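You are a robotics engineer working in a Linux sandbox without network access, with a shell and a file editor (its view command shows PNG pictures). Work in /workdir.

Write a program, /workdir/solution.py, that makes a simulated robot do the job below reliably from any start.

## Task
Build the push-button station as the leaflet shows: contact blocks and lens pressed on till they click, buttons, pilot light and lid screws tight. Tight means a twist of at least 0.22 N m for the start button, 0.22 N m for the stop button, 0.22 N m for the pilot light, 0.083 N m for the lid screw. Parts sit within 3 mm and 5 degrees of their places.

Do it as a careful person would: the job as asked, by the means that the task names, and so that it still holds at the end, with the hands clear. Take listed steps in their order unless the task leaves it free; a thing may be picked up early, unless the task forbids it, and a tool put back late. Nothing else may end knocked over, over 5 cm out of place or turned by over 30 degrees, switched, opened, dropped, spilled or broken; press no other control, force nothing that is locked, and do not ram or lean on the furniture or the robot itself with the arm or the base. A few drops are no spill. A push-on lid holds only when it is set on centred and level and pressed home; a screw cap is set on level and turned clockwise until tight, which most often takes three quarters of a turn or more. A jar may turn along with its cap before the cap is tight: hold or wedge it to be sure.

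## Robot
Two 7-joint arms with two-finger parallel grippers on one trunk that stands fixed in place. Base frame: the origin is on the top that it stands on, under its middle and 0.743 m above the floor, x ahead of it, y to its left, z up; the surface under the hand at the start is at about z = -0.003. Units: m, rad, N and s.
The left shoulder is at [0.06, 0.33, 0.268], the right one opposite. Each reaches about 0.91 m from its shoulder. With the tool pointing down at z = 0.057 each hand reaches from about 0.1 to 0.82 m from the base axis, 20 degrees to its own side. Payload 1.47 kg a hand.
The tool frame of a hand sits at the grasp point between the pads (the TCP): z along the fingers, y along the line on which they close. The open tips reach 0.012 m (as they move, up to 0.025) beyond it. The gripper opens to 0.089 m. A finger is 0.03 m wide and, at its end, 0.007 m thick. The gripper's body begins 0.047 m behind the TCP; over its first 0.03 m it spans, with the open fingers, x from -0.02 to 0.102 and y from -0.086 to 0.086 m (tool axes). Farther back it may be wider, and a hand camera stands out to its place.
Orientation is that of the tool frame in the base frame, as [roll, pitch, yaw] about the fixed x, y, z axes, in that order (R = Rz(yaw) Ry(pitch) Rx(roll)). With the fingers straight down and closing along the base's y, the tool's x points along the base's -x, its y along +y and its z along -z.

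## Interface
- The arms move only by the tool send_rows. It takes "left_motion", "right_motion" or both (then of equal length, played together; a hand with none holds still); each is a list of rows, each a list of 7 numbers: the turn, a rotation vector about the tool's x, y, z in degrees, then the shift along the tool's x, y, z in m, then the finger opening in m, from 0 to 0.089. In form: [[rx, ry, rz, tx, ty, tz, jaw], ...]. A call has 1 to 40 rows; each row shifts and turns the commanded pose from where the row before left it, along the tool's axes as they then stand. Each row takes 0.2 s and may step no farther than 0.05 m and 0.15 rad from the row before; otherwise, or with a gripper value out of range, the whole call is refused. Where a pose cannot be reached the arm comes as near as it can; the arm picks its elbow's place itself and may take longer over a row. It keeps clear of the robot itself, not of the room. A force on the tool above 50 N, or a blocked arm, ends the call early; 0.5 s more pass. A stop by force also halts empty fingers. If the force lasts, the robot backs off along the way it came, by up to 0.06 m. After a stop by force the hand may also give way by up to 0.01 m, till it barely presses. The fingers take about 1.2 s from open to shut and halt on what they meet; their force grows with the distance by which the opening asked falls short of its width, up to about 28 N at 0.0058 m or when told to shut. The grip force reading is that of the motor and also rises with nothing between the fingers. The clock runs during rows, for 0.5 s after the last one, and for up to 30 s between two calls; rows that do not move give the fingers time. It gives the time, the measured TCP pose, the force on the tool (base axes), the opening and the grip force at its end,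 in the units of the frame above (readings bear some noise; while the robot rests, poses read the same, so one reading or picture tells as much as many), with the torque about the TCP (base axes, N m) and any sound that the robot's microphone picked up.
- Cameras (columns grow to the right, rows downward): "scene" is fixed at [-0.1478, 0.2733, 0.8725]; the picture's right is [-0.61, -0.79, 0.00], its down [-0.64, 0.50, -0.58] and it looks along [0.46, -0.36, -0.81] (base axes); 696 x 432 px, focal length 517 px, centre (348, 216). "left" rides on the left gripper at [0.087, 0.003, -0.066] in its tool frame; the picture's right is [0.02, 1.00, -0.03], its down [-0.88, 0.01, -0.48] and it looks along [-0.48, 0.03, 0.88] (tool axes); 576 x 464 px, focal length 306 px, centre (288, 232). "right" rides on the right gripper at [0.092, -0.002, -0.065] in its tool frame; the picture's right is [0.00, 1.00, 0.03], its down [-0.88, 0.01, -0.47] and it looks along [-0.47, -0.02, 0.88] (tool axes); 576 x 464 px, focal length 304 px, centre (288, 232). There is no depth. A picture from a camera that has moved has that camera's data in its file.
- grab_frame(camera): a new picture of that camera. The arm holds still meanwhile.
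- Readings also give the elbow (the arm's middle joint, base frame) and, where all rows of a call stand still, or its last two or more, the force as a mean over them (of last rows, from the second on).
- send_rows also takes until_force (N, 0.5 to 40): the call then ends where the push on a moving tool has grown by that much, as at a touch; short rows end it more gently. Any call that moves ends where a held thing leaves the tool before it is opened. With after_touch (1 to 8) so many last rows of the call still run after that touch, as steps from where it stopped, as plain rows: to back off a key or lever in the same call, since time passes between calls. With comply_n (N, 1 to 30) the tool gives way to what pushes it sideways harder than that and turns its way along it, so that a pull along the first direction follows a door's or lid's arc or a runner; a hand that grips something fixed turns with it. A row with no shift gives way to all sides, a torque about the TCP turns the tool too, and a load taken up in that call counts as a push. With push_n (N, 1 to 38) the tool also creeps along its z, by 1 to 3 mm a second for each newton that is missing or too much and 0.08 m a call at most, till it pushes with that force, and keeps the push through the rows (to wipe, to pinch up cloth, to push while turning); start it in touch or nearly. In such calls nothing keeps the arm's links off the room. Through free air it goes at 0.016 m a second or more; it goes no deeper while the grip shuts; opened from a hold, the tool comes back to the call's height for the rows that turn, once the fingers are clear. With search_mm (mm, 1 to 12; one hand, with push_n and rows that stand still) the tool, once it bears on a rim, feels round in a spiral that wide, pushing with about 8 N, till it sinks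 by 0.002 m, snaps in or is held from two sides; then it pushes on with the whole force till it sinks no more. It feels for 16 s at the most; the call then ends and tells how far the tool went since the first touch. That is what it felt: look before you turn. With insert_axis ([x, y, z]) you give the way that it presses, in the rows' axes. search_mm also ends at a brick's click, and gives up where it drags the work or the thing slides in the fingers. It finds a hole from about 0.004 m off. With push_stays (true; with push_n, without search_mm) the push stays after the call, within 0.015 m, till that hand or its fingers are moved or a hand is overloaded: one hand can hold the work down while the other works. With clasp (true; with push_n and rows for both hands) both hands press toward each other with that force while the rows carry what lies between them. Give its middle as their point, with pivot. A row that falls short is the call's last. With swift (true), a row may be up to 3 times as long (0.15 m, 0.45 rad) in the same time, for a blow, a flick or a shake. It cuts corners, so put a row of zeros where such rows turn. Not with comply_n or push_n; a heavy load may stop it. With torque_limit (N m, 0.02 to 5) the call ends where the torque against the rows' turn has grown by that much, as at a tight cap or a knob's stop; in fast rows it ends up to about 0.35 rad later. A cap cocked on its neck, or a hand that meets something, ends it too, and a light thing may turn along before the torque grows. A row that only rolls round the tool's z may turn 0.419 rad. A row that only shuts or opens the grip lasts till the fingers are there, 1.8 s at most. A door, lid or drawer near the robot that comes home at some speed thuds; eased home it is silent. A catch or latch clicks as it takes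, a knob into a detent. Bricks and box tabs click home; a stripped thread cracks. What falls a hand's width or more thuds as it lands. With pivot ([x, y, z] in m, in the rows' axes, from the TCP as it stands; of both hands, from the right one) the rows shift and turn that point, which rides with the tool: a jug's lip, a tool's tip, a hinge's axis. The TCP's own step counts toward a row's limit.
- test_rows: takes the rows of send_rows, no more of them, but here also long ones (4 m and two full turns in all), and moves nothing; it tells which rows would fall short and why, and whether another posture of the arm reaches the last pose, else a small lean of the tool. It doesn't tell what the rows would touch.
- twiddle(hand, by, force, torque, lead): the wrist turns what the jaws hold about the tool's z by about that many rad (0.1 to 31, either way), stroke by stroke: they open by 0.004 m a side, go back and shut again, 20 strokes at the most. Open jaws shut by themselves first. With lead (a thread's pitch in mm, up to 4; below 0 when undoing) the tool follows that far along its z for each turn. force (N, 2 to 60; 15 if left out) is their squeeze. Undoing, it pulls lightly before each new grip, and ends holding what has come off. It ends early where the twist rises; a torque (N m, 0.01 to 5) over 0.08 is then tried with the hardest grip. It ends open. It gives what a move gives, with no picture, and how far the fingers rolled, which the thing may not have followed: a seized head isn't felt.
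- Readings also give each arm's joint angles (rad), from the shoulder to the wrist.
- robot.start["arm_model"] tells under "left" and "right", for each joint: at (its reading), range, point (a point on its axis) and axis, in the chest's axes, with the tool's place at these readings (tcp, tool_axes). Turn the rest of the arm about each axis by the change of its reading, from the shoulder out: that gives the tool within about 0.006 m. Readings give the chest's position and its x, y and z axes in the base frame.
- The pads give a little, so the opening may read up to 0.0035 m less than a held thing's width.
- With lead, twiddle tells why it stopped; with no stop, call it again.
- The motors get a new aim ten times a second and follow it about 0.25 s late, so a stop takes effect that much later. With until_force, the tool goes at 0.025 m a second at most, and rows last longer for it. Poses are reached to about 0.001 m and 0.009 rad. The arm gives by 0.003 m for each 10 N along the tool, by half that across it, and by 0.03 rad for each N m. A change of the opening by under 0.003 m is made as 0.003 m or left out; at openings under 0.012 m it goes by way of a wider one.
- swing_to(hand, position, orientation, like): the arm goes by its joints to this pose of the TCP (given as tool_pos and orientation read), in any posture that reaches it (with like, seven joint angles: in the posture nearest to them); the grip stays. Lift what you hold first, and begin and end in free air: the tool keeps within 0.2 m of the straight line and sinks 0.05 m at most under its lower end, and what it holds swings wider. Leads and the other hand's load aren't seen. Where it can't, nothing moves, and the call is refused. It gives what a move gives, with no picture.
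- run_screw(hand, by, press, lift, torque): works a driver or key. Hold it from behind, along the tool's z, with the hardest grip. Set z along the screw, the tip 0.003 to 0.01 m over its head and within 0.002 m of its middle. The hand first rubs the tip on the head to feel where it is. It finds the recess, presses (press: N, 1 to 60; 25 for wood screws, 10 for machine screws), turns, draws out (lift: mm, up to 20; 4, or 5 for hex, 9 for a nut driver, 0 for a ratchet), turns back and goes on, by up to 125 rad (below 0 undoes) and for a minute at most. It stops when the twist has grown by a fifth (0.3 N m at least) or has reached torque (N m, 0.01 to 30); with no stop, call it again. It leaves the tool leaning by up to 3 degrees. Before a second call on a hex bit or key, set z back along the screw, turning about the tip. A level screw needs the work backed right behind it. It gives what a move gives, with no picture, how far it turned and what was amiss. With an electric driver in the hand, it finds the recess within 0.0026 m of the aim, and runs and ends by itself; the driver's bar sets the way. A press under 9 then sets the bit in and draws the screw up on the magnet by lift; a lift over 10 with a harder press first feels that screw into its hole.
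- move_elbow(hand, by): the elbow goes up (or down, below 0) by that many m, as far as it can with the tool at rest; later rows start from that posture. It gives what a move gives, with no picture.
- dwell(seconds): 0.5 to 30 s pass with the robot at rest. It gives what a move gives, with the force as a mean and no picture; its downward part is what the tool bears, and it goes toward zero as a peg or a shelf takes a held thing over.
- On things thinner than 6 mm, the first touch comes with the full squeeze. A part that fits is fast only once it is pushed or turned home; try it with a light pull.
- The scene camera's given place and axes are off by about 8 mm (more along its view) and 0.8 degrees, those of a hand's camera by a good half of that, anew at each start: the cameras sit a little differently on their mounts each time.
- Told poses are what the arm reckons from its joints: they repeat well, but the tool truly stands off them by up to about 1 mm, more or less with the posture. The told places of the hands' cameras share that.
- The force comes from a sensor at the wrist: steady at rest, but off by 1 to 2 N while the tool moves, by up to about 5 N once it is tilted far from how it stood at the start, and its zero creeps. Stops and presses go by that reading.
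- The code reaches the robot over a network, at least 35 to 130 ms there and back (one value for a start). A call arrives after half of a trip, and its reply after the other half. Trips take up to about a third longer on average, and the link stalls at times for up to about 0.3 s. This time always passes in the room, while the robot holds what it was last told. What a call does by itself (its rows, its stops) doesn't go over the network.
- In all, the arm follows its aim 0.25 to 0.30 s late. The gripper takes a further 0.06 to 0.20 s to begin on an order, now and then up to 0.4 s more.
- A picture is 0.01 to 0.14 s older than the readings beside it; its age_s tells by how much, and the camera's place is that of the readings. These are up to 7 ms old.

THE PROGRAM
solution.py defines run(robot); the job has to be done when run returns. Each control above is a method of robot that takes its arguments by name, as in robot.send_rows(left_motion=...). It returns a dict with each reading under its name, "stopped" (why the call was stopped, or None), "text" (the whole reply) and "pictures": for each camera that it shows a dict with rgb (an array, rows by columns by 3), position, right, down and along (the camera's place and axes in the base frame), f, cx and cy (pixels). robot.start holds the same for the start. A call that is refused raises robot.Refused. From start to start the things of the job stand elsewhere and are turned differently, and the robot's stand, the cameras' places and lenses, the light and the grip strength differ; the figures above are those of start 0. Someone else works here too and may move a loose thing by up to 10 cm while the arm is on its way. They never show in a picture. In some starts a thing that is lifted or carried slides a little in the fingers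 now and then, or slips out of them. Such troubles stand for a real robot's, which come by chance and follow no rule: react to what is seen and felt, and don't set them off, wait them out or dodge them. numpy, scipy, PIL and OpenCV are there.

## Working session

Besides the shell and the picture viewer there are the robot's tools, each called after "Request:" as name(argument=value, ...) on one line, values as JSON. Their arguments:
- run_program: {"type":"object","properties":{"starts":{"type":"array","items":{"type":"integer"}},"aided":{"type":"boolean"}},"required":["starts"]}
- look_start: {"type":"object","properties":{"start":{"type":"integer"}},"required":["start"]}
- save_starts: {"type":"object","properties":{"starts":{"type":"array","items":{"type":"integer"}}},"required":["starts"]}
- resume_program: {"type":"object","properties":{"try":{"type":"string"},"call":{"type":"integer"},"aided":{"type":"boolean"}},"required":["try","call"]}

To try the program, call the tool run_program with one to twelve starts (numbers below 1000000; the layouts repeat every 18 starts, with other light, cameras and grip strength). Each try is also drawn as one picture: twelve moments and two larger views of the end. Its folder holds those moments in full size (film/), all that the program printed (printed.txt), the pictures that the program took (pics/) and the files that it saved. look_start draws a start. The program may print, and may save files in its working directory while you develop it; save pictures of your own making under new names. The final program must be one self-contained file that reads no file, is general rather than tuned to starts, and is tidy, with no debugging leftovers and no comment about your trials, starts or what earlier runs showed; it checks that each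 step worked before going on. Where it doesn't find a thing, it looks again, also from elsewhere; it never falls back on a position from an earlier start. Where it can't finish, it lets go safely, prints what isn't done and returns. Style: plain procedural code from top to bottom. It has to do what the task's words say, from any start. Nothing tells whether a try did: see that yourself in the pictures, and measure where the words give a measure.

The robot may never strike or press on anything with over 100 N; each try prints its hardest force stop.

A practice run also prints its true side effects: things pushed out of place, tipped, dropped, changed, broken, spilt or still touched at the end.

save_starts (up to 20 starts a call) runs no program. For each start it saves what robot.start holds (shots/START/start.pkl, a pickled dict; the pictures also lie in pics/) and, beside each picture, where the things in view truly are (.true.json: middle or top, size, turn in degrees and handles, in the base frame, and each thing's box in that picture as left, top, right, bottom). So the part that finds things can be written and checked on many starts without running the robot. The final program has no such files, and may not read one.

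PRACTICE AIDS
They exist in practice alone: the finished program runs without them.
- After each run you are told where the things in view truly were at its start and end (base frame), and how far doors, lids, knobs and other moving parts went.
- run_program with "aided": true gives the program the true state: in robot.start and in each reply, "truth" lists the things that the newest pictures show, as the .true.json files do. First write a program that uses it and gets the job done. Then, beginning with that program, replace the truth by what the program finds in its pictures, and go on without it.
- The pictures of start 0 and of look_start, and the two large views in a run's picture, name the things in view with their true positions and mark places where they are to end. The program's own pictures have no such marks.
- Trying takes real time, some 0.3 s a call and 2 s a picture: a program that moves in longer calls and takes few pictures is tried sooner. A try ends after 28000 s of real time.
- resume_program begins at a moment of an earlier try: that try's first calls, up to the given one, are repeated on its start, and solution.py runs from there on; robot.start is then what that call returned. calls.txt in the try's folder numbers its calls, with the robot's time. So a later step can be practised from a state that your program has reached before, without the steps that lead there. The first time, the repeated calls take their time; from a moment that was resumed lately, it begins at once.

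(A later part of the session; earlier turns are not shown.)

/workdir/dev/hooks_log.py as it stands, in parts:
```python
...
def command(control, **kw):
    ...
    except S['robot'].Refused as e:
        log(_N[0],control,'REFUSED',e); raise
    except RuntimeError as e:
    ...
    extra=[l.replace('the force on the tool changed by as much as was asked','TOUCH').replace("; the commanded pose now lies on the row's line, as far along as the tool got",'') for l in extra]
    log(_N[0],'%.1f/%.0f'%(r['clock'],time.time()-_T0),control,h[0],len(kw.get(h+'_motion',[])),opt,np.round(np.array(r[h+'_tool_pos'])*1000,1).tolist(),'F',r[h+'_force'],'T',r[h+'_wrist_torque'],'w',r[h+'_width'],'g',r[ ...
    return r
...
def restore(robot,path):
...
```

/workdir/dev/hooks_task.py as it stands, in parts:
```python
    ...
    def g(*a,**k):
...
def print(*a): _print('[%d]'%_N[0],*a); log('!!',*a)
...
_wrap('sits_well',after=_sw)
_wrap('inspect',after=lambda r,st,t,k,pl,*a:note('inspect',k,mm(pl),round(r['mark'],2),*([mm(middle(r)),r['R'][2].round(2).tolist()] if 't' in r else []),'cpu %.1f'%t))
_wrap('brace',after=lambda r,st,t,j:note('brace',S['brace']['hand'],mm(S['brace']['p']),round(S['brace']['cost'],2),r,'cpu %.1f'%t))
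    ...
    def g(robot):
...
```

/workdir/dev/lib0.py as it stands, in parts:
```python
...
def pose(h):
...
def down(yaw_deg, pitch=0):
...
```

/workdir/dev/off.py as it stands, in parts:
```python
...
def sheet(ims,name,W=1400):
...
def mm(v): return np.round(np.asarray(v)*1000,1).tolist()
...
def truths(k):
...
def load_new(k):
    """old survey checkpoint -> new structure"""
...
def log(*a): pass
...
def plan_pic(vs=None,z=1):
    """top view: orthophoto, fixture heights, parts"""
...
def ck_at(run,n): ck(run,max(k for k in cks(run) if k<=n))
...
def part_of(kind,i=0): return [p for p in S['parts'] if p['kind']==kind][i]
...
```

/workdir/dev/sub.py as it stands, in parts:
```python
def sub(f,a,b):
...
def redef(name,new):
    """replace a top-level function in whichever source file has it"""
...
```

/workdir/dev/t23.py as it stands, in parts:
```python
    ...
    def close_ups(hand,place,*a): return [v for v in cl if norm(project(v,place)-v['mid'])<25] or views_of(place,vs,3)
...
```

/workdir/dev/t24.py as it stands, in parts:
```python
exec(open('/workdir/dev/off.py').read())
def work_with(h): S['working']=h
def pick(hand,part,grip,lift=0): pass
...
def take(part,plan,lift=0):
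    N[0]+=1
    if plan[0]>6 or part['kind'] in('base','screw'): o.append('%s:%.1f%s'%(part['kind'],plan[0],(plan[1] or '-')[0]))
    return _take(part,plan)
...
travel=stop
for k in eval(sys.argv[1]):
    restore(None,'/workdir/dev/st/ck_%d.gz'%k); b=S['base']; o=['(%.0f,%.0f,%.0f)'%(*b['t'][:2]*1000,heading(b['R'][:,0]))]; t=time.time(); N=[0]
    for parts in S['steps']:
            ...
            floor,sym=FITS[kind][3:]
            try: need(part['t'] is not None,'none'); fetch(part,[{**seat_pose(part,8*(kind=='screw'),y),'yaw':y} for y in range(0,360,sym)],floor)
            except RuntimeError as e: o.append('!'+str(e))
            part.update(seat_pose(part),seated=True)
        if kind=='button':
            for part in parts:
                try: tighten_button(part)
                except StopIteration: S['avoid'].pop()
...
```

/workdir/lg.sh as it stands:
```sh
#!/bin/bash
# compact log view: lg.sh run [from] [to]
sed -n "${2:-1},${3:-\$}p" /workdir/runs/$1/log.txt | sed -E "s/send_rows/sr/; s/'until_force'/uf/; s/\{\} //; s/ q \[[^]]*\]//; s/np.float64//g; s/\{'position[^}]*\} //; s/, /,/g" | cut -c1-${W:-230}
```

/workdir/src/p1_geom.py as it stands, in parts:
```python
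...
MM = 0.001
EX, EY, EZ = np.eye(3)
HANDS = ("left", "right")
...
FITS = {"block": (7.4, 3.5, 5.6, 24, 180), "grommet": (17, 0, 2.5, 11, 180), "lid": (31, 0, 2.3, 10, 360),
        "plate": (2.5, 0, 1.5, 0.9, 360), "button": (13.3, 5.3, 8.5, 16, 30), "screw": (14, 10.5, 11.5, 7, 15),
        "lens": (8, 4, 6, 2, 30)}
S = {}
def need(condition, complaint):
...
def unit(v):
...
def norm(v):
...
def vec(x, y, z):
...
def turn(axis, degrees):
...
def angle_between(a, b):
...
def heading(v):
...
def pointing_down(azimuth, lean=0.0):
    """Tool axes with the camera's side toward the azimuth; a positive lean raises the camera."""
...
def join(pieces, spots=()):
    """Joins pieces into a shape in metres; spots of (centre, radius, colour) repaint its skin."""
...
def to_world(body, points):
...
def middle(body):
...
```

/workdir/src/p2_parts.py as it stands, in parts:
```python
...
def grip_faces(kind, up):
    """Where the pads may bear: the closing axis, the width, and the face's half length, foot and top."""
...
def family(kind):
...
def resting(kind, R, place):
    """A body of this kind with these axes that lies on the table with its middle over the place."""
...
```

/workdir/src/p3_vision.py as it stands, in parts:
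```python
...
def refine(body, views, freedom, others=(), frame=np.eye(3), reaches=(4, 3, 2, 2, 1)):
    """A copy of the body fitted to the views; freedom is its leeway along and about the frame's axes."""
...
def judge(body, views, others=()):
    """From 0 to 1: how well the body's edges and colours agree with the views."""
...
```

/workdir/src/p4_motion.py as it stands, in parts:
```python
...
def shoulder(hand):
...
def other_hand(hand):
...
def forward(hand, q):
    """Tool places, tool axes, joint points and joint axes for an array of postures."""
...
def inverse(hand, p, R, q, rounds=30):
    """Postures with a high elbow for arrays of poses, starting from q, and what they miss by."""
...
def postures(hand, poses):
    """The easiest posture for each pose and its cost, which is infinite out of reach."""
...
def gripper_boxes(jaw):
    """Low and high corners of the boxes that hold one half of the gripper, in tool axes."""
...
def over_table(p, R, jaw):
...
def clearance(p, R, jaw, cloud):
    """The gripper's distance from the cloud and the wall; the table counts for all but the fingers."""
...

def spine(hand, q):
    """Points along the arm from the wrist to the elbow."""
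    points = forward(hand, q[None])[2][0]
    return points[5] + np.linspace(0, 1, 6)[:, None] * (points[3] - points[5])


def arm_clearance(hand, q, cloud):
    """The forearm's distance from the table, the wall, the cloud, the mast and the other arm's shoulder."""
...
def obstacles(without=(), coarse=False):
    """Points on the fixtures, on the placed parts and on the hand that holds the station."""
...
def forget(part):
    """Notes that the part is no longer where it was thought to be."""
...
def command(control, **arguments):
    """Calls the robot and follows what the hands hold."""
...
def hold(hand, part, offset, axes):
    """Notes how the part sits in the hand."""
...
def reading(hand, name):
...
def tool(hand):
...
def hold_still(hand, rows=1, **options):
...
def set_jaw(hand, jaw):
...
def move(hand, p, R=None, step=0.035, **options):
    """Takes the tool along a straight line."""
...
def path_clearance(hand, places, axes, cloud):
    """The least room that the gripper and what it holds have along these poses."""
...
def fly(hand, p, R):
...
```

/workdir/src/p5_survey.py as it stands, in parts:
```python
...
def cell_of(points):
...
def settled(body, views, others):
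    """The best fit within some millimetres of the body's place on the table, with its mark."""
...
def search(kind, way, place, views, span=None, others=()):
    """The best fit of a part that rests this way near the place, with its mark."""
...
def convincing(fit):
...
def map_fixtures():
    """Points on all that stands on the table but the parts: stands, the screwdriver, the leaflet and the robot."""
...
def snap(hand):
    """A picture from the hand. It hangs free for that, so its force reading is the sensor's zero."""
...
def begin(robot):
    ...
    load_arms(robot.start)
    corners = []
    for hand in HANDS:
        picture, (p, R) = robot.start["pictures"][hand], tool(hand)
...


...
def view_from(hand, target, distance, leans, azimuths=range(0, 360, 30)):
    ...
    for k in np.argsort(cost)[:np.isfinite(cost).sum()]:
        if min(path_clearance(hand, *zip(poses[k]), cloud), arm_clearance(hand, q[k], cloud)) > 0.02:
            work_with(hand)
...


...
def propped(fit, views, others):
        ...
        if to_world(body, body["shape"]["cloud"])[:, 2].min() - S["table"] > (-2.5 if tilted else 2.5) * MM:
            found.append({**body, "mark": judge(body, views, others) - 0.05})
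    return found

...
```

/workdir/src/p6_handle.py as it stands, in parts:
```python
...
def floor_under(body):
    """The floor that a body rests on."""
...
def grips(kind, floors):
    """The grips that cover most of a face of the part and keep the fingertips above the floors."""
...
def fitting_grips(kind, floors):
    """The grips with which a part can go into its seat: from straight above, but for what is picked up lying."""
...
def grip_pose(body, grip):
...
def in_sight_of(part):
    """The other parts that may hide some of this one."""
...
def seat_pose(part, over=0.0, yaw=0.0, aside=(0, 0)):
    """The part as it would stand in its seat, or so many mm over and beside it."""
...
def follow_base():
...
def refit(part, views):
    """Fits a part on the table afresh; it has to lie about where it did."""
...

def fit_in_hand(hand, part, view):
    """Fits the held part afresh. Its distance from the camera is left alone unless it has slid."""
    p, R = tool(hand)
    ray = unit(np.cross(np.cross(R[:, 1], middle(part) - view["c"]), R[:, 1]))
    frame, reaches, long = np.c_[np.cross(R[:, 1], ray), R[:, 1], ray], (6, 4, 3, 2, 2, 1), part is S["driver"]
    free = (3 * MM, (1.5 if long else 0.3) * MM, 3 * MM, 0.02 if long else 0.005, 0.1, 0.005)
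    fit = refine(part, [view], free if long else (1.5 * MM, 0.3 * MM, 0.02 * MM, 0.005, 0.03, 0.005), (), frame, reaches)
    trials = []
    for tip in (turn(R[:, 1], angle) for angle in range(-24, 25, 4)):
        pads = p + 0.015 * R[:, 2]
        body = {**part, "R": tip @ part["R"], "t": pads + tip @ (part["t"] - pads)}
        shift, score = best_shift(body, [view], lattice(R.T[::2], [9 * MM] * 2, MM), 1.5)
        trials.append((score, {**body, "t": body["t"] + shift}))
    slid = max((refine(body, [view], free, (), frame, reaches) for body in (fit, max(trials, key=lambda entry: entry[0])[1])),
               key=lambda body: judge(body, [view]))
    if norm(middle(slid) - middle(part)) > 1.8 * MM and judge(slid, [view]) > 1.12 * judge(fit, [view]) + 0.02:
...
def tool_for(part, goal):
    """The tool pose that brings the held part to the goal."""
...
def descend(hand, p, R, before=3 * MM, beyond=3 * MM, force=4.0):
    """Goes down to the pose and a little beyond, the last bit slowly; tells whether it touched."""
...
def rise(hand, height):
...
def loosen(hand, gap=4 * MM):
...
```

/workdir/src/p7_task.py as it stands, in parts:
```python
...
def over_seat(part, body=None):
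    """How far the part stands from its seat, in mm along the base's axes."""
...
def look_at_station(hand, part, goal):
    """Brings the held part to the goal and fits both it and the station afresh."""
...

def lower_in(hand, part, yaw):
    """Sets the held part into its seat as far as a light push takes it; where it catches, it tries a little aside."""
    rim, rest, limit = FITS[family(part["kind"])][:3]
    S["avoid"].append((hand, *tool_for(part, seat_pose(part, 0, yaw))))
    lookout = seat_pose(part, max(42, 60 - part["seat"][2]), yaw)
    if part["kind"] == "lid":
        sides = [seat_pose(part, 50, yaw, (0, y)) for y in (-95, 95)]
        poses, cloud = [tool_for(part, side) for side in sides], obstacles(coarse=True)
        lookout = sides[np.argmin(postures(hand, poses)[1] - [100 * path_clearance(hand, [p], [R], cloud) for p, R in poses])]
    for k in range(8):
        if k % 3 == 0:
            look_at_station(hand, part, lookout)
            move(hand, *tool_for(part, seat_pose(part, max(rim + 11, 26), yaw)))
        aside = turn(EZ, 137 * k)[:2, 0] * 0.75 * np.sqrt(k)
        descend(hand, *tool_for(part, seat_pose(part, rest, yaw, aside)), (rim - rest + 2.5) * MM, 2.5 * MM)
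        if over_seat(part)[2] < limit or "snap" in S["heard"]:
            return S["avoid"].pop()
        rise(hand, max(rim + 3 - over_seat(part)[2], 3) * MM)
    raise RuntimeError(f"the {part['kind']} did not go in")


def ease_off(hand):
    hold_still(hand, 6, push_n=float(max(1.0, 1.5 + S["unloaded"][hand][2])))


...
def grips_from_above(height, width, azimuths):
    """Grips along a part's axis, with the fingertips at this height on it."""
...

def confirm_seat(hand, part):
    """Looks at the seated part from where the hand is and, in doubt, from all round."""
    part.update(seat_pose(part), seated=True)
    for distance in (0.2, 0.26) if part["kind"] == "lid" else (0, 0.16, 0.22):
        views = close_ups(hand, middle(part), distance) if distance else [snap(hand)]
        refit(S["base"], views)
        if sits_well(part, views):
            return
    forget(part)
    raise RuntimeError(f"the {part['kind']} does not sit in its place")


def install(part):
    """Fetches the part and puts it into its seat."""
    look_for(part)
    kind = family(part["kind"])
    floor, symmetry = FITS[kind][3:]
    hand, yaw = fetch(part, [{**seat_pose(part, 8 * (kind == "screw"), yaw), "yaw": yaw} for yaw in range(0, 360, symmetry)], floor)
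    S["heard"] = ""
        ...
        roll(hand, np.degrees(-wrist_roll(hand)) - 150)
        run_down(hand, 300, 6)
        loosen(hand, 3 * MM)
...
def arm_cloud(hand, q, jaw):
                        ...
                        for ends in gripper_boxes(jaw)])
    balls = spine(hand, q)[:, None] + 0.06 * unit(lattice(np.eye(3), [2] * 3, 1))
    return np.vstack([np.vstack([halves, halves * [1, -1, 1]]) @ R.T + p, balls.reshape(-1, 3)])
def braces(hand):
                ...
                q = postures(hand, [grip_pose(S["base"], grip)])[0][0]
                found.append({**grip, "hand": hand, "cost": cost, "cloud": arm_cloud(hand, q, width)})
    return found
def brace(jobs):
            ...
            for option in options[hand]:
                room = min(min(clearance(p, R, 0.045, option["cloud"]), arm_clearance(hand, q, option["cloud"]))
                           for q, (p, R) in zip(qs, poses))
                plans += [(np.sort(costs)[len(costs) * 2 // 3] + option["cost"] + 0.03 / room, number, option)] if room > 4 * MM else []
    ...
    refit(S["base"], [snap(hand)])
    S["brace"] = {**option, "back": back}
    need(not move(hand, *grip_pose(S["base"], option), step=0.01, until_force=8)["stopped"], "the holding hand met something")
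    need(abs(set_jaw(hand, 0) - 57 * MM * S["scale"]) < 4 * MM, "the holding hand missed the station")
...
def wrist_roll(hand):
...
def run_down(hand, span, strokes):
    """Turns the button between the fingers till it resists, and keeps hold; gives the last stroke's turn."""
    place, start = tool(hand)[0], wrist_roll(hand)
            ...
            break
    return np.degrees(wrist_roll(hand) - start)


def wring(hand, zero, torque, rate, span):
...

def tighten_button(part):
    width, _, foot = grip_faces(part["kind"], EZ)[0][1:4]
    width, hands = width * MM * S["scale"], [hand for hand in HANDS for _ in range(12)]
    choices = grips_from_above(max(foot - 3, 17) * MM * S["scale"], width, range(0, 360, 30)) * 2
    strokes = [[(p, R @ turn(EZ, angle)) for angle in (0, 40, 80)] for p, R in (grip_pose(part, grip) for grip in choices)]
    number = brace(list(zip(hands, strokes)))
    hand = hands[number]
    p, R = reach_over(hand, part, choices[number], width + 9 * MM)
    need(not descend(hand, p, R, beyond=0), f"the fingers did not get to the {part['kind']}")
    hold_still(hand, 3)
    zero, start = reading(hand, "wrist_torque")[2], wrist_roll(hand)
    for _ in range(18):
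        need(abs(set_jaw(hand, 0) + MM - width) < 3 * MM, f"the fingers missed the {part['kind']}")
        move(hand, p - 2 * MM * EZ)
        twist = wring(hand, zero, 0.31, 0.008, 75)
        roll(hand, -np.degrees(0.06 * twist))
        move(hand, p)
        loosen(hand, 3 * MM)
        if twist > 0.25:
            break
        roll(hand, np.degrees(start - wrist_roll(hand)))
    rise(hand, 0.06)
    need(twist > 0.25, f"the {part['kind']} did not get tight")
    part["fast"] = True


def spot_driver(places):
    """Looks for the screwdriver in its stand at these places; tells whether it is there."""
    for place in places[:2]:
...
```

```bash
cd /workdir && sed -i "s/        log(_N\[0\],control,'REFUSED',e); raise/        _N[0]-=1; log('-',control,'REFUSED',str(e)[:40],mm(kw.get('position',0)),np.round(kw.get('like',0),2).tolist()); raise/; s/np.round(r\[h+'_joint angles'\],1)/np.round(r[h+'_joint angles'],2)/" dev/hooks_log.py && sed -i "s/lambda r,st,t,k,pl,\*a:note('inspect'/lambda r,st,t,k,pl,*a:r and note('inspect'/" dev/hooks_task.py; export OMP_NUM_THREADS=1 OPENBLAS_NUM_THREADS=1; cat > dev/t32.py <<'E'
exec(open('/workdir/dev/off.py').read())
import re
def skel(h,q):
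    p,R,pts,_=forward(h,np.array(q)[None]); return [pts[0][0]*[1,1,0],pts[0][1],pts[0][2],pts[0][3],pts[0][5],p[0]-0.17*R[0][:,2],p[0]]
def seg(k): return [k[i]+np.linspace(0,1,20)[:,None]*(k[i+1]-k[i]) for i in range(len(k)-1)]
for run,h,n0,ns in (('039_start14','left',230,(228,234,239)),('039_start1','right',132,(135,))):
    ck_at(run,n0); o=other_hand(h); B=seg(skel(o,reading(o,'joint angles')))
    for n in ns:
        l=[l for l in open('/workdir/runs/%s/log.txt'%run) if l.startswith('%d '%n)][0]; q=eval(re.search(r' q (\[[^]]*\])',l)[1]); P=np.array(eval(re.search(r' (\[[^]]*\]) F',l)[1]))*MM
        R=forward(h,np.array([q]))[1]; q=inverse(h,P[None],R,np.array([q]),4)[0][0]
        A=seg(skel(h,q)); cam=P+R[0]@vec(.1,0,-.1); A.append(cam[None]); print(n,q.round(2),mm(skel(h,q)[3:]),'cam',mm(cam))
        print(np.array([[norm(a[:,None]-b).min() for b in B] for a in A[3:]]).round(3))
E
python dev/t32.py
```

```text
228 [0.95 0.09 0.36 1.5  0.2  1.63 1.22] [[87.9, 259.1, 555.8], [177.3, -72.6, 628.8], [177.1, -145.5, 549.1], [136.0, -144.0, 384.1]] cam [256.7, -154.8, 457.0]
[[0.458 0.219 0.219 0.235 0.524 0.605]
 [0.356 0.157 0.157 0.171 0.453 0.523]
 [0.232 0.145 0.148 0.169 0.453 0.521]
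 [0.324 0.232 0.242 0.255 0.481 0.528]]
234 [0.97 0.08 0.37 1.61 0.21 1.52 0.44] [[85.2, 260.2, 556.3], [166.7, -79.3, 593.8], [166.4, -152.5, 514.3], [125.4, -151.3, 349.3]] cam [211.3, -229.0, 430.5]
[[0.425 0.193 0.193 0.215 0.514 0.592]
 [0.322 0.145 0.145 0.163 0.449 0.514]
 [0.207 0.139 0.144 0.163 0.449 0.513]
 [0.244 0.17  0.207 0.212 0.411 0.445]]
239 [0.99 0.19 0.38 1.41 0.16 1.71 0.49] [[101.2, 232.0, 546.1], [176.2, -103.4, 617.9], [169.2, -169.4, 532.7], [125.3, -151.6, 369.4]] cam [210.7, -238.6, 441.1]
[[0.433 0.196 0.196 0.209 0.492 0.573]
 [0.328 0.142 0.142 0.153 0.43  0.498]
 [0.215 0.131 0.137 0.153 0.43  0.498]
 [0.247 0.169 0.202 0.205 0.398 0.436]]
135 [ 0.93 -0.03  0.25  1.74 -0.14  1.1  -2.41] [[74.7, -289.4, 562.6], [209.2, 33.6, 591.5], [251.3, 121.0, 543.7], [293.4, 163.2, 384.5]] cam [184.8, 95.5, 444.6]
[[0.463 0.252 0.252 0.276 0.567 0.643]
 [0.395 0.234 0.234 0.247 0.495 0.561]
 [0.31  0.234 0.234 0.247 0.494 0.532]
 [0.319 0.2   0.205 0.237 0.524 0.574]]
```

```bash
cd /workdir && ls runs/039_start14/film | head -20; python -c "
import cv2
a=cv2.imread('runs/039_start1/film.png'); print(a.shape)"
```

```text
00_0s.png
01_28s.png
02_51s.png
03_104s.png
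04_161s.png
05_200s.png
06_254s.png
07_317s.png
08_394s.png
09_488s.png
10_615s.png
11_721s.png
(1000, 1280, 3)
```

```bash
cd /workdir && python -c "
import cv2,numpy as np
ims=[cv2.resize(cv2.imread('runs/039_start%d/film.png'%k)[-400:],None,fx=.55,fy=.55,interpolation=cv2.INTER_AREA) for k in (1,14,8,13)]
cv2.imwrite('v/a.png',np.vstack([np.hstack(ims[:2]),np.hstack(ims[2:])]))"
```

```text
(no output)
```

View /workdir/v/a.png

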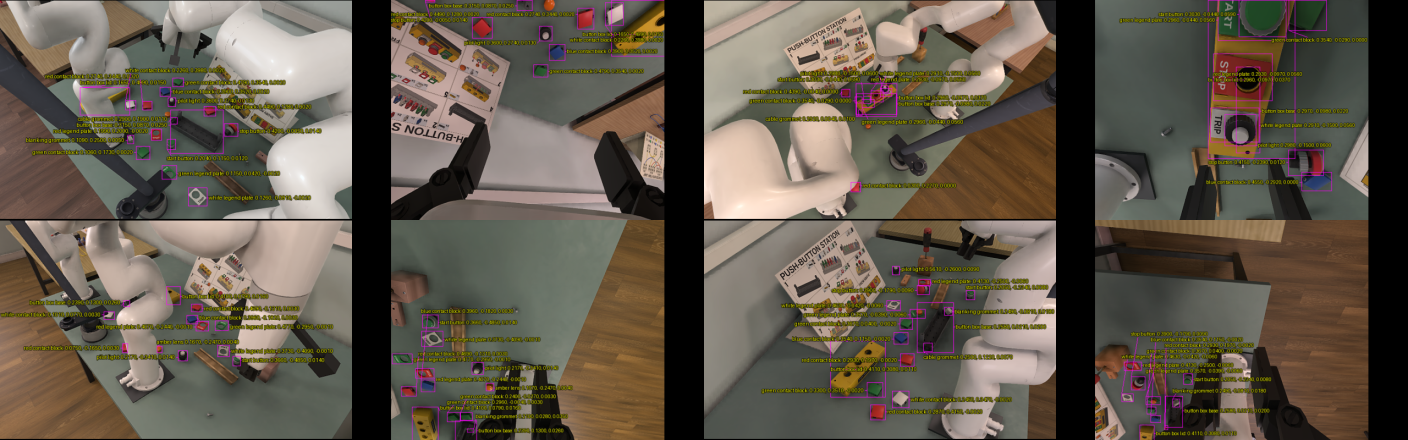

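```bash
cd /workdir && grep -E "torque_limit|# over (start|pilot)|refit box" runs/039_start14/log.txt | uniq | tail -24 | sed -E "s/send_rows//; s/\{'torque_limit': 0.08\}//; s/ w .* q \[.*, ([-0-9.]+)\]/ q7 \1/; s/, /,/g" | cut -c1-150; W=170 ./lg.sh 039_start14 556 575
```

```text
   # refit box [0.4,-0.7,0.3] 0.1 0.63
   # refit box [-0.1,0.1,0.0] 0.0 0.72
   # refit box [0.2,0.3,-0.5] 0.0 0.65
   # refit box [-0.2,-0.3,-0.3] -0.0 0.73
   # refit box [0.4,-0.0,0.2] -0.0 0.64
   # refit box [0.3,-0.1,0.1] 0.0 0.67
   # refit box [-0.9,0.1,0.2] -0.0 0.54
   # over start button [0.6,0.2,3.9] 
321 561.5/636  r 26  [277.3,-48.0,87.8] F [0.3,0.5,2.3] T [0.09,-0.05,-0.01] q7 2.6
327 576.7/662  r 26  [278.0,-48.8,85.4] F [-0.3,-0.7,-0.2] T [0.17,-0.05,-0.03] q7 2.6
333 592.9/694  r 26  [277.8,-47.7,83.8] F [-1.3,-1.1,4.0] T [0.1,-0.11,0.02] q7 2.7
339 602.9/711  r 26  [278.0,-47.6,83.5] F [-0.2,-1.2,0.1] T [0.21,0.02,0.0] q7 -1.3 stopped in row 8 (right hand): the torque grew by the amount asked
   # refit box [2.2,0.0,0.1] 1.1 0.68
   # over start button [-1.1,-0.4,-0.2] seen
   # refit box [-0.1,0.3,0.1] 0.0 0.53
   # over pilot button [0.2,0.4,10.3] 
   # over pilot button [-0.4,-0.0,10.1] 
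   # over pilot button [0.5,-1.2,3.8] 
388 681.9/807  r 26  [298.3,-151.1,88.8] F [-0.7,0.2,2.0] T [0.26,-0.21,0.0] q7 2.4
394 695.2/829  r 26  [297.5,-150.9,85.9] F [-1.3,-1.0,3.2] T [0.34,-0.03,0.03] q7 2.7
400 708.2/854  r 26  [298.7,-150.3,84.0] F [-1.1,-1.1,3.7] T [0.34,0.08,0.03] q7 2.8
406 717.7/872  r 26  [298.9,-150.9,83.4] F [-1.5,-2.0,0.0] T [0.24,-0.21,-0.03] q7 -1.1 stopped in row 7 (right hand): the torque grew by the amount a
385 673.6/789 sr r 7 [298.0,-151.1,90.5] F [-0.8,-1.2,-0.2] T [0.18,-0.11,-0.01] w 0.0381 g 0.1
386 674.8/791 sr r 1 [298.1,-151.1,90.5] F [-0.6,-1.3,-0.1] T [0.18,-0.12,0.0] w 0.0317 g 27.7
387 675.7/793 sr r 1 [298.5,-150.8,90.5] F [-2.8,-2.8,7.2] T [0.13,-0.05,0.01] w 0.0317 g 27.7
388 681.9/807 sr r 26 {'torque_limit': 0.08} [298.3,-151.1,88.8] F [-0.7,0.2,2.0] T [0.26,-0.21,0.0] w 0.0317 g 28.0
389 682.7/808 sr r 1 [298.4,-151.1,88.8] F [-1.2,-1.2,3.0] T [0.26,-0.18,0.01] w 0.0317 g 27.8
390 683.9/810 sr r 1 [298.2,-151.2,87.6] F [-0.3,-1.3,-0.6] T [0.2,-0.05,-0.01] w 0.039 g 0.0
391 687.1/812 sr r 13 [298.0,-150.9,88.1] F [-0.3,-1.2,-0.7] T [0.17,-0.04,-0.01] w 0.039 g 0.0
392 688.5/814 sr r 1 [297.9,-151.2,87.6] F [-0.6,-1.6,-0.3] T [0.19,-0.07,0.01] w 0.0314 g 27.7
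393 689.4/816 sr r 1 [298.3,-150.9,87.5] F [-1.4,-2.4,4.3] T [0.16,0.01,0.01] w 0.0314 g 28.0
394 695.2/829 sr r 26 {'torque_limit': 0.08} [297.5,-150.9,85.9] F [-1.3,-1.0,3.2] T [0.34,-0.03,0.03] w 0.0307 g 27.9
395 696.0/831 sr r 1 [297.5,-150.9,85.9] F [-1.1,-1.0,3.0] T [0.34,-0.01,0.03] w 0.0307 g 27.9
396 697.0/832 sr r 1 [297.3,-151.0,85.7] F [-0.9,-1.3,-0.4] T [0.2,-0.12,-0.01] w 0.0381 g 0.1
397 700.4/835 sr r 14 [297.8,-150.9,85.5] F [-0.9,-1.0,-1.0] T [0.13,-0.13,0.0] w 0.0381 g 0.1
398 701.6/836 sr r 1 [297.7,-150.9,85.9] F [-1.0,-0.3,1.3] T [0.07,-0.1,0.01] w 0.0317 g 28.5
399 702.4/838 sr r 1 [297.9,-150.8,85.9] F [-2.8,-2.5,7.6] T [0.04,-0.01,0.02] w 0.0317 g 28.2
400 708.2/854 sr r 26 {'torque_limit': 0.08} [298.7,-150.3,84.0] F [-1.1,-1.1,3.7] T [0.34,0.08,0.03] w 0.0317 g 28.0
401 709.0/856 sr r 1 [298.5,-150.5,84.1] F [-0.4,-0.9,1.8] T [0.38,0.05,-0.01] w 0.0317 g 27.8
402 710.2/858 sr r 1 [297.5,-151.2,82.8] F [-0.7,-1.3,-1.1] T [0.18,-0.1,-0.01] w 0.039 g 0.1
403 713.7/860 sr r 14 [297.7,-151.4,83.0] F [-1.0,-1.3,-0.5] T [0.19,-0.14,-0.01] w 0.039 g 0.1
404 714.9/863 sr r 1 [298.0,-151.4,83.8] F [-0.6,-1.2,0.3] T [0.24,-0.12,0.01] w 0.0317 g 27.9
```

```bash
cd /workdir && python - <<'E'
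exec(open('dev/sub.py').read())
redef('spine','''
def spine(hand, q):
    """Points along the arm: six from the wrist to the elbow, then the upper arm, the hand and its camera."""
    p, R, points = (value[0] for value in forward(hand, q[None])[:3])
    return np.vstack([np.linspace(points[5], points[3], 6), np.linspace(points[2], points[1], 5),
                      p + np.array([(0, 0, -0.24), (0, 0, -0.17), (0, 0, -0.1), (0.06, 0, -0.1)]) @ R.T])
''')
redef('arm_clearance','''
def arm_clearance(hand, q, cloud, other=None):
    """The arm's distance from the table, the wall, the cloud, the mast and the other arm as it rests."""
    points = spine(hand, q)
    forearm, other = points[:6], S["resting"][other_hand(hand)] if other is None else other
    tall = cloud[cloud[:, 2] > forearm[:, 2].min() - 0.11]
    return min(norm(tall[:, None] - forearm).min(initial=1.0), forearm[:, 2].min() - S["table"],
               S["wall"][1] - (forearm @ S["wall"][0]).max() - 0.03, norm(points[:, :2]).min() - 0.035,
               norm(other[:, None] - points).min() - 0.075) - 0.06
''')
redef('park','''
def park_pose(hand):
    """Out to the hand's side or, where the wall is near, up beside its shoulder."""
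    side, (normal, distance) = np.sign(shoulder(hand)[1]), S["wall"]
    room = distance - shoulder(hand) @ normal - 0.19
    azimuth, out = side * 80, vec(0.44, 0, 0.08)
    if room < max(0.25, turn(EZ, azimuth) @ out @ normal):
        azimuth, out = heading(normal) - side * np.degrees(np.arccos(np.clip(room / 0.26, -1, 1))), vec(0.26, 0, 0.2)
    return shoulder(hand) + turn(EZ, azimuth) @ out, pointing_down(azimuth)


def park(hand):
    fly(hand, *park_pose(hand))
    S["resting"] = {side: spine(side, postures(side, [park_pose(side)])[0][0]) for side in HANDS}
''')
redef('swing','''
def swing(hand, q, pose, splits=3):
    """Goes by the joints to a posture. A wide arc is done in halves, so that the robot does not cut it short."""
    path = np.linspace(reading(hand, "joint angles"), q, 9)
    places, axes = forward(hand, path)[:2]
    chord = np.linspace(places[0], places[-1], 30)
    if not splits or norm(places[:, None] - chord).min(1).max() < 0.12 and places[:, 2].min() > chord[:, 2].min() - 0.035:
        try:
            command("swing_to", hand=hand, position=pose[0].tolist(), like=q.tolist(),
                    orientation=Rotation.from_matrix(pose[1]).as_euler("xyz").tolist())
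            S["aim"][hand] = pose
            return not S["last"]["stopped"]
        except S["robot"].Refused:
            splits = min(splits, 1)
    return splits > 0 and swing(hand, path[4], (places[4], axes[4]), splits - 1) and swing(hand, q, pose, splits - 1)
''')
sub('p5','''    corners = []
    for hand in HANDS:''','''    corners, S["resting"] = [], {hand: spine(hand, reading(hand, "joint angles")) for hand in HANDS}
    for hand in HANDS:''')
sub('p7','balls = spine(hand, q)[:, None]','balls = spine(hand, q)[:6, None]')
sub('p7','''"cloud": arm_cloud(hand, q, width)})''','''"cloud": arm_cloud(hand, q, width), "spine": spine(hand, q)})''')
sub('p7','''arm_clearance(hand, q, option["cloud"]))
''','''arm_clearance(hand, q, option["cloud"], option["spine"][:13]))
''')
sub('p7','''    S["brace"] = {**option, "back": back}
''','''    S["brace"], S["resting"][hand] = {**option, "back": back}, option["spine"][:13]
''')
redef('fit_in_hand','''
def fit_in_hand(hand, part, view):
    """Fits the held part afresh. Its distance from the camera is left alone unless it has slid down."""
    p, R = tool(hand)
    ray = unit(np.cross(np.cross(R[:, 1], middle(part) - view["c"]), R[:, 1]))
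    frame = np.c_[np.cross(R[:, 1], ray), R[:, 1], ray]
    freedom = (3 * MM, 1.5 * MM, 3 * MM, 0.02, 0.1, 0.005) if part is S["driver"] else (MM, 0.3 * MM, 0.02 * MM, 0.005, 0.02, 0.005)
    slides = [{**part, "t": part["t"] - drop * MM * EZ} for drop in np.arange(-2, 12, 0.25)]
    slid = max(slides, key=lambda body: judge(body, [view]))
    fit, other = (refine(body, [view], freedom, (), frame, (6, 4, 3, 2, 2, 1)[skip:])
                  for body, skip in ((part, 0 if part is S["driver"] else 2), (slid, 3)))
    if norm(slid["t"] - part["t"]) > 1.4 * MM and judge(other, [view]) > judge(fit, [view]) - 0.01:
        fit = other
    hold(hand, part, (fit["t"] - p) @ R, R.T @ fit["R"])
''')
redef('confirm_seat','''
def confirm_seat(hand, part):
    """Looks at the seated part from where the hand is and, in doubt, from all round."""
    part.update(seat_pose(part), seated=True)
    base, lid = S["base"], part["kind"] == "lid"
    station = {**base, "kind": "box", "shape": S["shapes"]["box"]} if lid else base
    for distance in (0.2, 0.26) if lid else (0, 0.16, 0.22):
        views = close_ups(hand, middle(part), distance) if distance else [snap(hand)]
        fit = settled(station, views, [] if lid else in_sight_of(base))
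        if convincing(fit):
            base.update(t=fit["t"], R=turn(EZ, heading(fit["R"][:, 0])))
            follow_base()
            if sits_well(part, views):
                return base.update(kind=station["kind"], shape=station["shape"])
    refit(base, views)
    forget(part)
    raise RuntimeError(f"the {part['kind']} does not sit in its place")
''')
redef('lower_in','''
def lower_in(hand, part, yaw):
    """Sets the held part into its seat as far as a light push takes it; where it catches, it feels around."""
    rim, rest, limit = FITS[family(part["kind"])][:3]
    S["avoid"].append((hand, *tool_for(part, seat_pose(part, 0, yaw))))
    lookout = seat_pose(part, max(42, 60 - part["seat"][2]), yaw)
    if part["kind"] == "lid":
        sides = [seat_pose(part, 50, yaw, (0, y)) for y in (-95, 95)]
        poses, cloud = [tool_for(part, side) for side in sides], obstacles(coarse=True)
        lookout = sides[np.argmin(postures(hand, poses)[1] - [100 * path_clearance(hand, [p], [R], cloud) for p, R in poses])]
    for k in range(9 if part["kind"] == "screw" else 6):
        if k % 3 == 0 or k == 1:
            look_at_station(hand, part, lookout)
            move(hand, *tool_for(part, seat_pose(part, max(rim + 11, 26), yaw)))
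        aside = turn(EZ, 137 * k)[:2, 0] * 0.5 * np.sqrt(k)
        descend(hand, *tool_for(part, seat_pose(part, rest, yaw, aside)), (rim - rest + 2.5) * MM, 2.5 * MM)
        if over_seat(part)[2] > limit and part["kind"] != "screw":
            hold_still(hand, 3, push_n=12, search_mm=3)
            ease_off(hand)
        if over_seat(part)[2] < limit or "snap" in S["heard"]:
            return S["avoid"].pop()
        rise(hand, max(rim + 3 - over_seat(part)[2], 3) * MM)
    raise RuntimeError(f"the {part['kind']} did not go in")
''')
sub('p7','run_down(hand, 300, 6)','run_down(hand, 300, 2)')
redef('tighten_button','''
def tighten_button(part):
    width, _, foot = grip_faces(part["kind"], EZ)[0][1:4]
    width, hands = width * MM * S["scale"], [hand for hand in HANDS for _ in range(12)]
    choices = grips_from_above(max(foot - 1, 19) * MM * S["scale"], width, range(0, 360, 30)) * 2
    strokes = [[(p, R @ turn(EZ, angle)) for angle in (0, 45, 90)] for p, R in (grip_pose(part, grip) for grip in choices)]
    number = brace(list(zip(hands, strokes)))
    hand = hands[number]
    p, R = reach_over(hand, part, choices[number], width + 9 * MM)
    need(not descend(hand, p, R, beyond=0), f"the fingers did not get to the {part['kind']}")
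    hold_still(hand, 3)
    zero, start = reading(hand, "wrist_torque")[2], wrist_roll(hand)
    need(abs(set_jaw(hand, 0) + MM - width) < 3 * MM, f"the fingers missed the {part['kind']}")
    run_down(hand, 85, 16)
    for _ in range(3):
        place = tool(hand)[0]
        loosen(hand, 3 * MM)
        roll(hand, np.degrees(start - wrist_roll(hand)))
        set_jaw(hand, 0)
        twist = wring(hand, zero, 0.31, 0.008, 80)
        roll(hand, -np.degrees(0.06 * twist))
        if twist > 0.26:
            break
    loosen(hand, 3 * MM)
    rise(hand, 0.06)
    need(twist > 0.26, f"the {part['kind']} did not get tight")
    part["fast"] = True
''')
sub('p7','''        place = tool(hand)[0]
        loosen''','''        loosen''')
sub('p7','''"""Turns the button between the fingers till it resists, and keeps hold; gives the last stroke's turn."""''','''"""Turns the button between the fingers, with a light push, till it resists; keeps hold."""''')
sub('p7','''            break
    return np.degrees(wrist_roll(hand) - start)
''','''            break
''')
sub('p5','judge(body, views, others) - 0.05})','judge(body, views, others) - 0.1})')
E
cat > dev/diag.py <<'E'
def why(hand,p,R,jaw,cloud):
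    if over_table(p,R,jaw)<6*MM: return 't'
    q,c=postures(hand,[(p,R)])
    if not np.isfinite(c[0]): return 'r'
    if arm_clearance(hand,q[0],cloud[::4])<.4*MM: return 'a'
    if min(clearance(p,R,jaw,S['fixtures']),clearance(p+.04*EZ,R,jaw,S['fixtures']))<.4*MM: return 'F'
    if min(clearance(p,R,jaw,cloud),clearance(p+.04*EZ,R,jaw,cloud))<.4*MM: return 'p'
    return '+'
def diag(part,goals,floor):
    from collections import Counter
    cloud=obstacles([part]); fl=floor_under(part); out=[mm(middle(part)[:2]),'tilt%.0f'%angle_between(part['R'][2],EZ)]
    for name,G,B in (('pick',grips(part['kind'],[fl,fl]),[part]),('seat',fitting_grips(part['kind'],[fl if part['kind']=='screw' else (EZ,0),(EZ,floor*MM*S['scale'])]),goals[:4])):
        for h in HANDS: out.append(name+h[0]+':'+''.join('%s%d'%x for x in Counter(why(h,*grip_pose(b,g),g['width']+4*MM,cloud) for g in G[::len(G)//60+1] for b in B).items()))
    return ' '.join(map(str,out))
E
python - <<'E'
s=open('/workdir/dev/t24.py').read()
s=s.replace("def work_with","exec(open('/workdir/dev/diag.py').read())\ndef work_with",1)
s=s.replace("""for y in range(0,360,sym)],floor)
            except RuntimeError as e: o.append('!'+str(e))""","""for y in range(0,360,sym)],floor)
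            except RuntimeError as e: o.append('\\n   !'+part['kind']+' '+diag(part,[seat_pose(part,8*(kind=='screw'),y) for y in range(0,360,max(sym,90))],floor)+'\\n  ')""")
s=s.replace("b=S['base'];","b=S['base']; S['resting']={side: spine(side, postures(side, [park_pose(side)])[0][0]) for side in HANDS}; fix(k);")
s=s.replace("for k in eval","""def fix(k):
    T=truths(k)
    for p in S['parts']:
        if (k,p['kind']) in ((1,'white grommet'),(8,'black grommet'),(0,'pilot button')):
            t=[t for t in T if t['kind']==p['kind']][0]; p.update(resting(p['kind'],turn(EZ,t['yaw']),np.array(t['centre'])))
    map_fixtures()
for k in eval""")
s=s.replace("plan[0]>6 or","plan[0]>9 or")
open('/workdir/dev/t24.py','w').write(s)
E
export OMP_NUM_THREADS=1 OPENBLAS_NUM_THREADS=1; (python -u dev/t24.py "range(0,18,2)" > dev/a.out 2>&1 & python -u dev/t24.py "range(1,18,2)" > dev/b.out 2>&1; wait); cat dev/a.out dev/b.out | grep -v '^ *$'
```

```text
Still running in the background as job /tmp/bash_jobs.1000/c13ac5d70059 (pid 5243).
```

```bash
cd /workdir && cat dev/a.out dev/b.out | grep -v '^ *$'; cat /tmp/bash_jobs.1000/c13ac5d70059/stderr
```

```text
0 58s 27 (338,-104,-98) base:0.7l ->(270,-10,-90) green block:9.1l screw:3.2r screw:3.5r
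2 77s 30 (236,-36,175) base:1.1l ->(250,-10,100) green block:inf- 
   !green block [260.1, -281.0] tilt90 pickl:F27a9t6 pickr:F21r15t6 seatl:+24 seatr:+24
   red block:9.2l red block:18.1l blue block:12.3r white grommet:9.0l red plate:inf- 
   !red plate [100.9, -448.4] tilt0 pickl:r16 pickr:r16 seatl:+2 seatr:+2
   screw:7.7r screw:3.8l screw:2.7r
4 63s 28 (285,-188,9) base:3.3l ->(220,-110,-80) base:1.2l ->(230,-10,-90) screw:3.2r screw:inf- 
   !screw [142.1, 385.5] tilt80 pickl:r11t2a1 pickr:a6r5t2F1 seatl:p5+13a1r1t4 seatr:p5+14a1t4
6 63s 28 (406,-63,141) base:0.6l ->(300,0,90) red plate:inf- 
   !red plate [159.3, -408.4] tilt0 pickl:r10a2 pickr:r12 seatl:+2 seatr:+2
   white plate:inf- 
   !white plate [64.9, -234.1] tilt0 pickl:a12 pickr:r12 seatl:+2 seatr:+2
   screw:6.3l screw:3.1r screw:5.5l
8 78s 31 (313,-190,-76) base:4.4l ->(250,130,-100) green block:9.4l green block:11.5l base:0.6r ->(300,0,-90) screw:4.8r screw:3.9r
10 66s 31 (390,-99,-58) base:0.8l ->(340,-30,-90) green block:9.3l screw:3.7l screw:4.6r
12 67s 32 (375,-304,150) base:1.0l ->(280,30,90) red block:10.7l blue block:9.3l green plate:inf- 
   !green plate [220.3, -392.7] tilt18 pickl:F4a4r11t3 pickr:r11F8t3 seatl:+2 seatr:+2
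   red plate:9.0l screw:9.8l screw:4.4r screw:7.1r screw:3.4r
14 73s 32 (282,-101,-81) red block:9.3l base:1.1l ->(280,-20,-90) screw:3.7r screw:6.6l screw:4.1r
16 58s 30 (334,38,-85) green block:10.3l red block:10.2l white plate:10.3r stop button:inf- 
   !stop button [425.3, -293.8] tilt80 pickl:F7r5t2 pickr:F11r1t2 seatl:+96 seatr:+96
   screw:5.7r screw:3.0l screw:5.1l screw:2.5l
1 72s 30 (314,86,-81) green block:11.6l red block:9.6l white grommet:12.9r screw:6.7r screw:4.2l screw:3.4l
3 65s 28 (371,-86,35) base:0.7l ->(300,-20,-90) green block:10.4r green block:inf- 
   !green block [70.4, 226.4] tilt90 pickl:r33t6F3 pickr:a27F9t6 seatl:+24 seatr:+24
   blue block:inf- 
   !blue block [68.2, 149.6] tilt90 pickl:r22F3a11t6 pickr:a36t6 seatl:+12p12 seatr:+12p12
   screw:4.4r screw:4.9r screw:2.5r
5 85s 31 (289,-167,-102) base:1.2l ->(300,-50,-100) red block:9.6r blue block:11.2l green plate:9.6r red plate:inf- 
   !red plate [64.8, -469.0] tilt0 pickl:r12 pickr:r12 seatl:+2 seatr:+2
   screw:2.5r screw:4.8r
7 57s 27 (274,199,168) base:2.3r ->(230,70,-90) green block:9.3l black grommet:inf- 
   !black grommet [395.9, 83.2] tilt0 pickl:+36t6 pickr:+36t6 seatl:p24 seatr:p24
   white grommet:inf- 
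   !white grommet [290.2, -27.0] tilt0 pickl:p18t6+18 pickr:p18t6+18 seatl:p24 seatr:p24
   stop button:inf- 
   !stop button [486.2, -347.6] tilt80 pickl:r12t2 pickr:a10t2F2 seatl:+96 seatr:+96
   screw:3.5r screw:2.4r
9 45s 28 (157,-123,-86) base:1.9l ->(200,-50,-90) white plate:13.0l screw:4.7l screw:2.2l screw:inf- 
   !screw [129.2, -403.1] tilt80 pickl:r7a2F3t2 pickr:r11t2F1 seatl:p8+20a2r2t8 seatr:p8+20r4t8
11 58s 31 (443,-396,122) base:9.1r ->(180,-100,-100) green block:inf- 
   !green block [282.6, -6.6] tilt90 pickl:+29p7t6 pickr:+29p7t6 seatl:+24 seatr:+24
   base:0.7l ->(280,-30,-90) black grommet:inf- 
   !black grommet [446.4, -112.4] tilt0 pickl:+36t6 pickr:+36t6 seatl:p24 seatr:p24
   white grommet:inf- 
   !white grommet [347.3, 100.0] tilt0 pickl:+22p3F6t6a5 pickr:+27p3F4t6a2 seatl:p24 seatr:p24
   screw:6.0r screw:6.9r screw:2.1r
13 92s 31 (185,-55,-114) base:1.0l ->(270,20,-90) green block:9.7r red block:9.6r white block:9.6r blue block:9.2l screw:4.1l screw:5.6l screw:3.4r
15 67s 33 (173,149,87) base:3.2r ->(240,100,90) green block:9.4l blue block:15.1l blue block:11.4l !start buttonthe station cannot be held screw:3.7r screw:5.2l screw:2.8r
17 55s 28 (410,94,-23) base:2.0l ->(320,80,-100) black grommet:inf- 
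   !black grommet [244.0, -337.0] tilt0 pickl:+18r12a6t6 pickr:r24+12t6 seatl:p24 seatr:p24
   white grommet:inf- 
   !white grommet [147.9, 288.4] tilt0 pickl:r30t6F5+1 pickr:a21F8t6r6+1 seatl:p24 seatr:p24
   green plate:9.0l stop button:inf- 
   !stop button [422.4, -176.5] tilt80 pickl:F11t2r1 pickr:F11t2a1 seatl:+96 seatr:+96
   screw:4.2l screw:inf- 
   !screw [343.6, -313.8] tilt80 pickl:F7r5t2 pickr:F12t2 seatl:p8+20a3F1t8 seatr:p8+20a2F2t8
```

```bash
cd /workdir && export OMP_NUM_THREADS=1 OPENBLAS_NUM_THREADS=1; cat > dev/t33.py <<'E'
exec(open('/workdir/dev/off.py').read())
ims=[]
for k,pts in ((2,[(260,-281),(101,-448)]),(4,[(142,385)]),(6,[(159,-408),(65,-234)]),(12,[(220,-393)]),(16,[(425,-294)]),(3,[(70,190)]),(7,[(486,-348)]),(9,[(129,-403)]),(17,[(148,288),(422,-176),(344,-314)]),(5,[(65,-469)])):
    vs,cl=load_new(k); restore(None,'/workdir/dev/st/ck_%d.gz'%k); im=plan_pic(vs,2.5)
    for x,y in pts:
        r,c=cell_of(vec(x,y,0)*MM); u,v=int((689-r)*2.5),int((439-c)*2.5); a=cv2.copyMakeBorder(im,140,140,140,140,0)[v:v+280,u:u+280].copy(); cv2.putText(a,str(k),(3,16),0,.6,(255,255,0),2); ims.append(a)
sheet(ims,'a')
E
python dev/t33.py
```

```text
(no output)
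```

View /workdir/v/a.png

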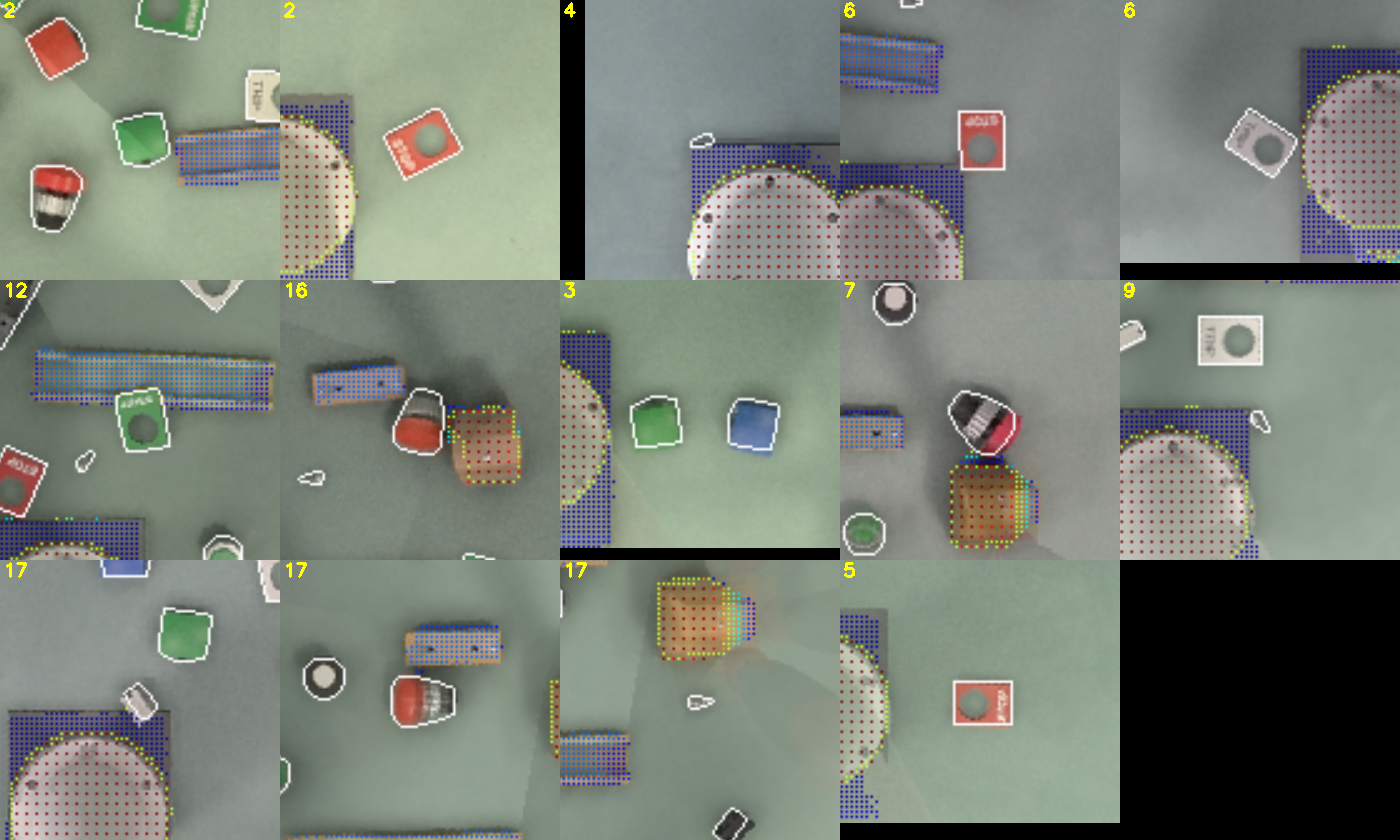

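```bash
cd /workdir && export OMP_NUM_THREADS=1 OPENBLAS_NUM_THREADS=1; cat >> dev/off.py <<'E'
def layout(k):
    restore(None,'/workdir/dev/st/ck_%d.gz'%k); S['resting']={side: spine(side, postures(side, [park_pose(side)])[0][0]) for side in HANDS}
    T=truths(k)
    for p in S['parts']:
        if (k,p['kind']) in ((1,'white grommet'),(8,'black grommet'),(0,'pilot button')):
            t=[t for t in T if t['kind']==p['kind']][0]; p.update(resting(p['kind'],turn(EZ,t['yaw']),np.array(t['centre'])))
    map_fixtures()
E
cat > dev/t32.py <<'E'
exec(open('/workdir/dev/off.py').read())
layout(7); print(S['scale'],S['arm']['left']['range'].round(2).tolist()); p=part_of('black grommet'); g=seat_pose(p)
for gr in fitting_grips(p['kind'],[floor_under(p),(EZ,11*MM*S['scale'])])[:6:2]:
    P,R=grip_pose(g,gr); L=(to_world(S['base'],S['base']['shape']['cloud'])-P)@R; L[:,1]=abs(L[:,1])
    print(mm(gr['p']),[mm(norm(np.maximum(np.maximum(lo-L,L-hi),0)).min()) for lo,hi in gripper_boxes(gr['width']+4*MM)])
layout(3); p=part_of('blue block'); cloud=obstacles([p])
for h in HANDS:
  for gr in grips(p['kind'],[floor_under(p)]*2):
    P,R=grip_pose(p,gr)
    if R[0,2]<-0.3 and R[0,0]<0:
        q,c=postures(h,[(P,R)]); sp=spine(h,q[0]); print(h,mm(P),R[:,2].round(2),c.round(1),q[0].round(1),'cloud',round(norm(cloud[::4,None]-sp[:6]).min(),3),'mast',norm(sp[:,:2]).min().round(3),'arm',norm(S['resting'][other_hand(h)][:,None]-sp).min().round(3))
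layout(11); vs,_=load_new(11); layout(11); cv2.imwrite('v/a.png',plan_pic(vs,1.3)[...,::-1])
E
python dev/t32.py | awk 'NR<5||NR%3==0'
```

```text
1.0547300503669235 [[-3.05, 3.05], [-2.02, 2.06], [-3.05, 3.05], [-0.05, 3.16], [-3.05, 3.05], [-1.66, 3.11], [-3.05, 3.05]]
[0.0, -4.0, 36.7] [0.0, 5.7, 8.2, 33.8, 33.1, 63.1, 136.1]
[0.0, 4.0, 36.7] [3.3, 11.7, 0.2, 33.1, 33.1, 63.1, 136.1]
[0.0, 0.0, 36.7] [0.0, 8.7, 4.2, 33.2, 33.1, 63.1, 136.1]
```

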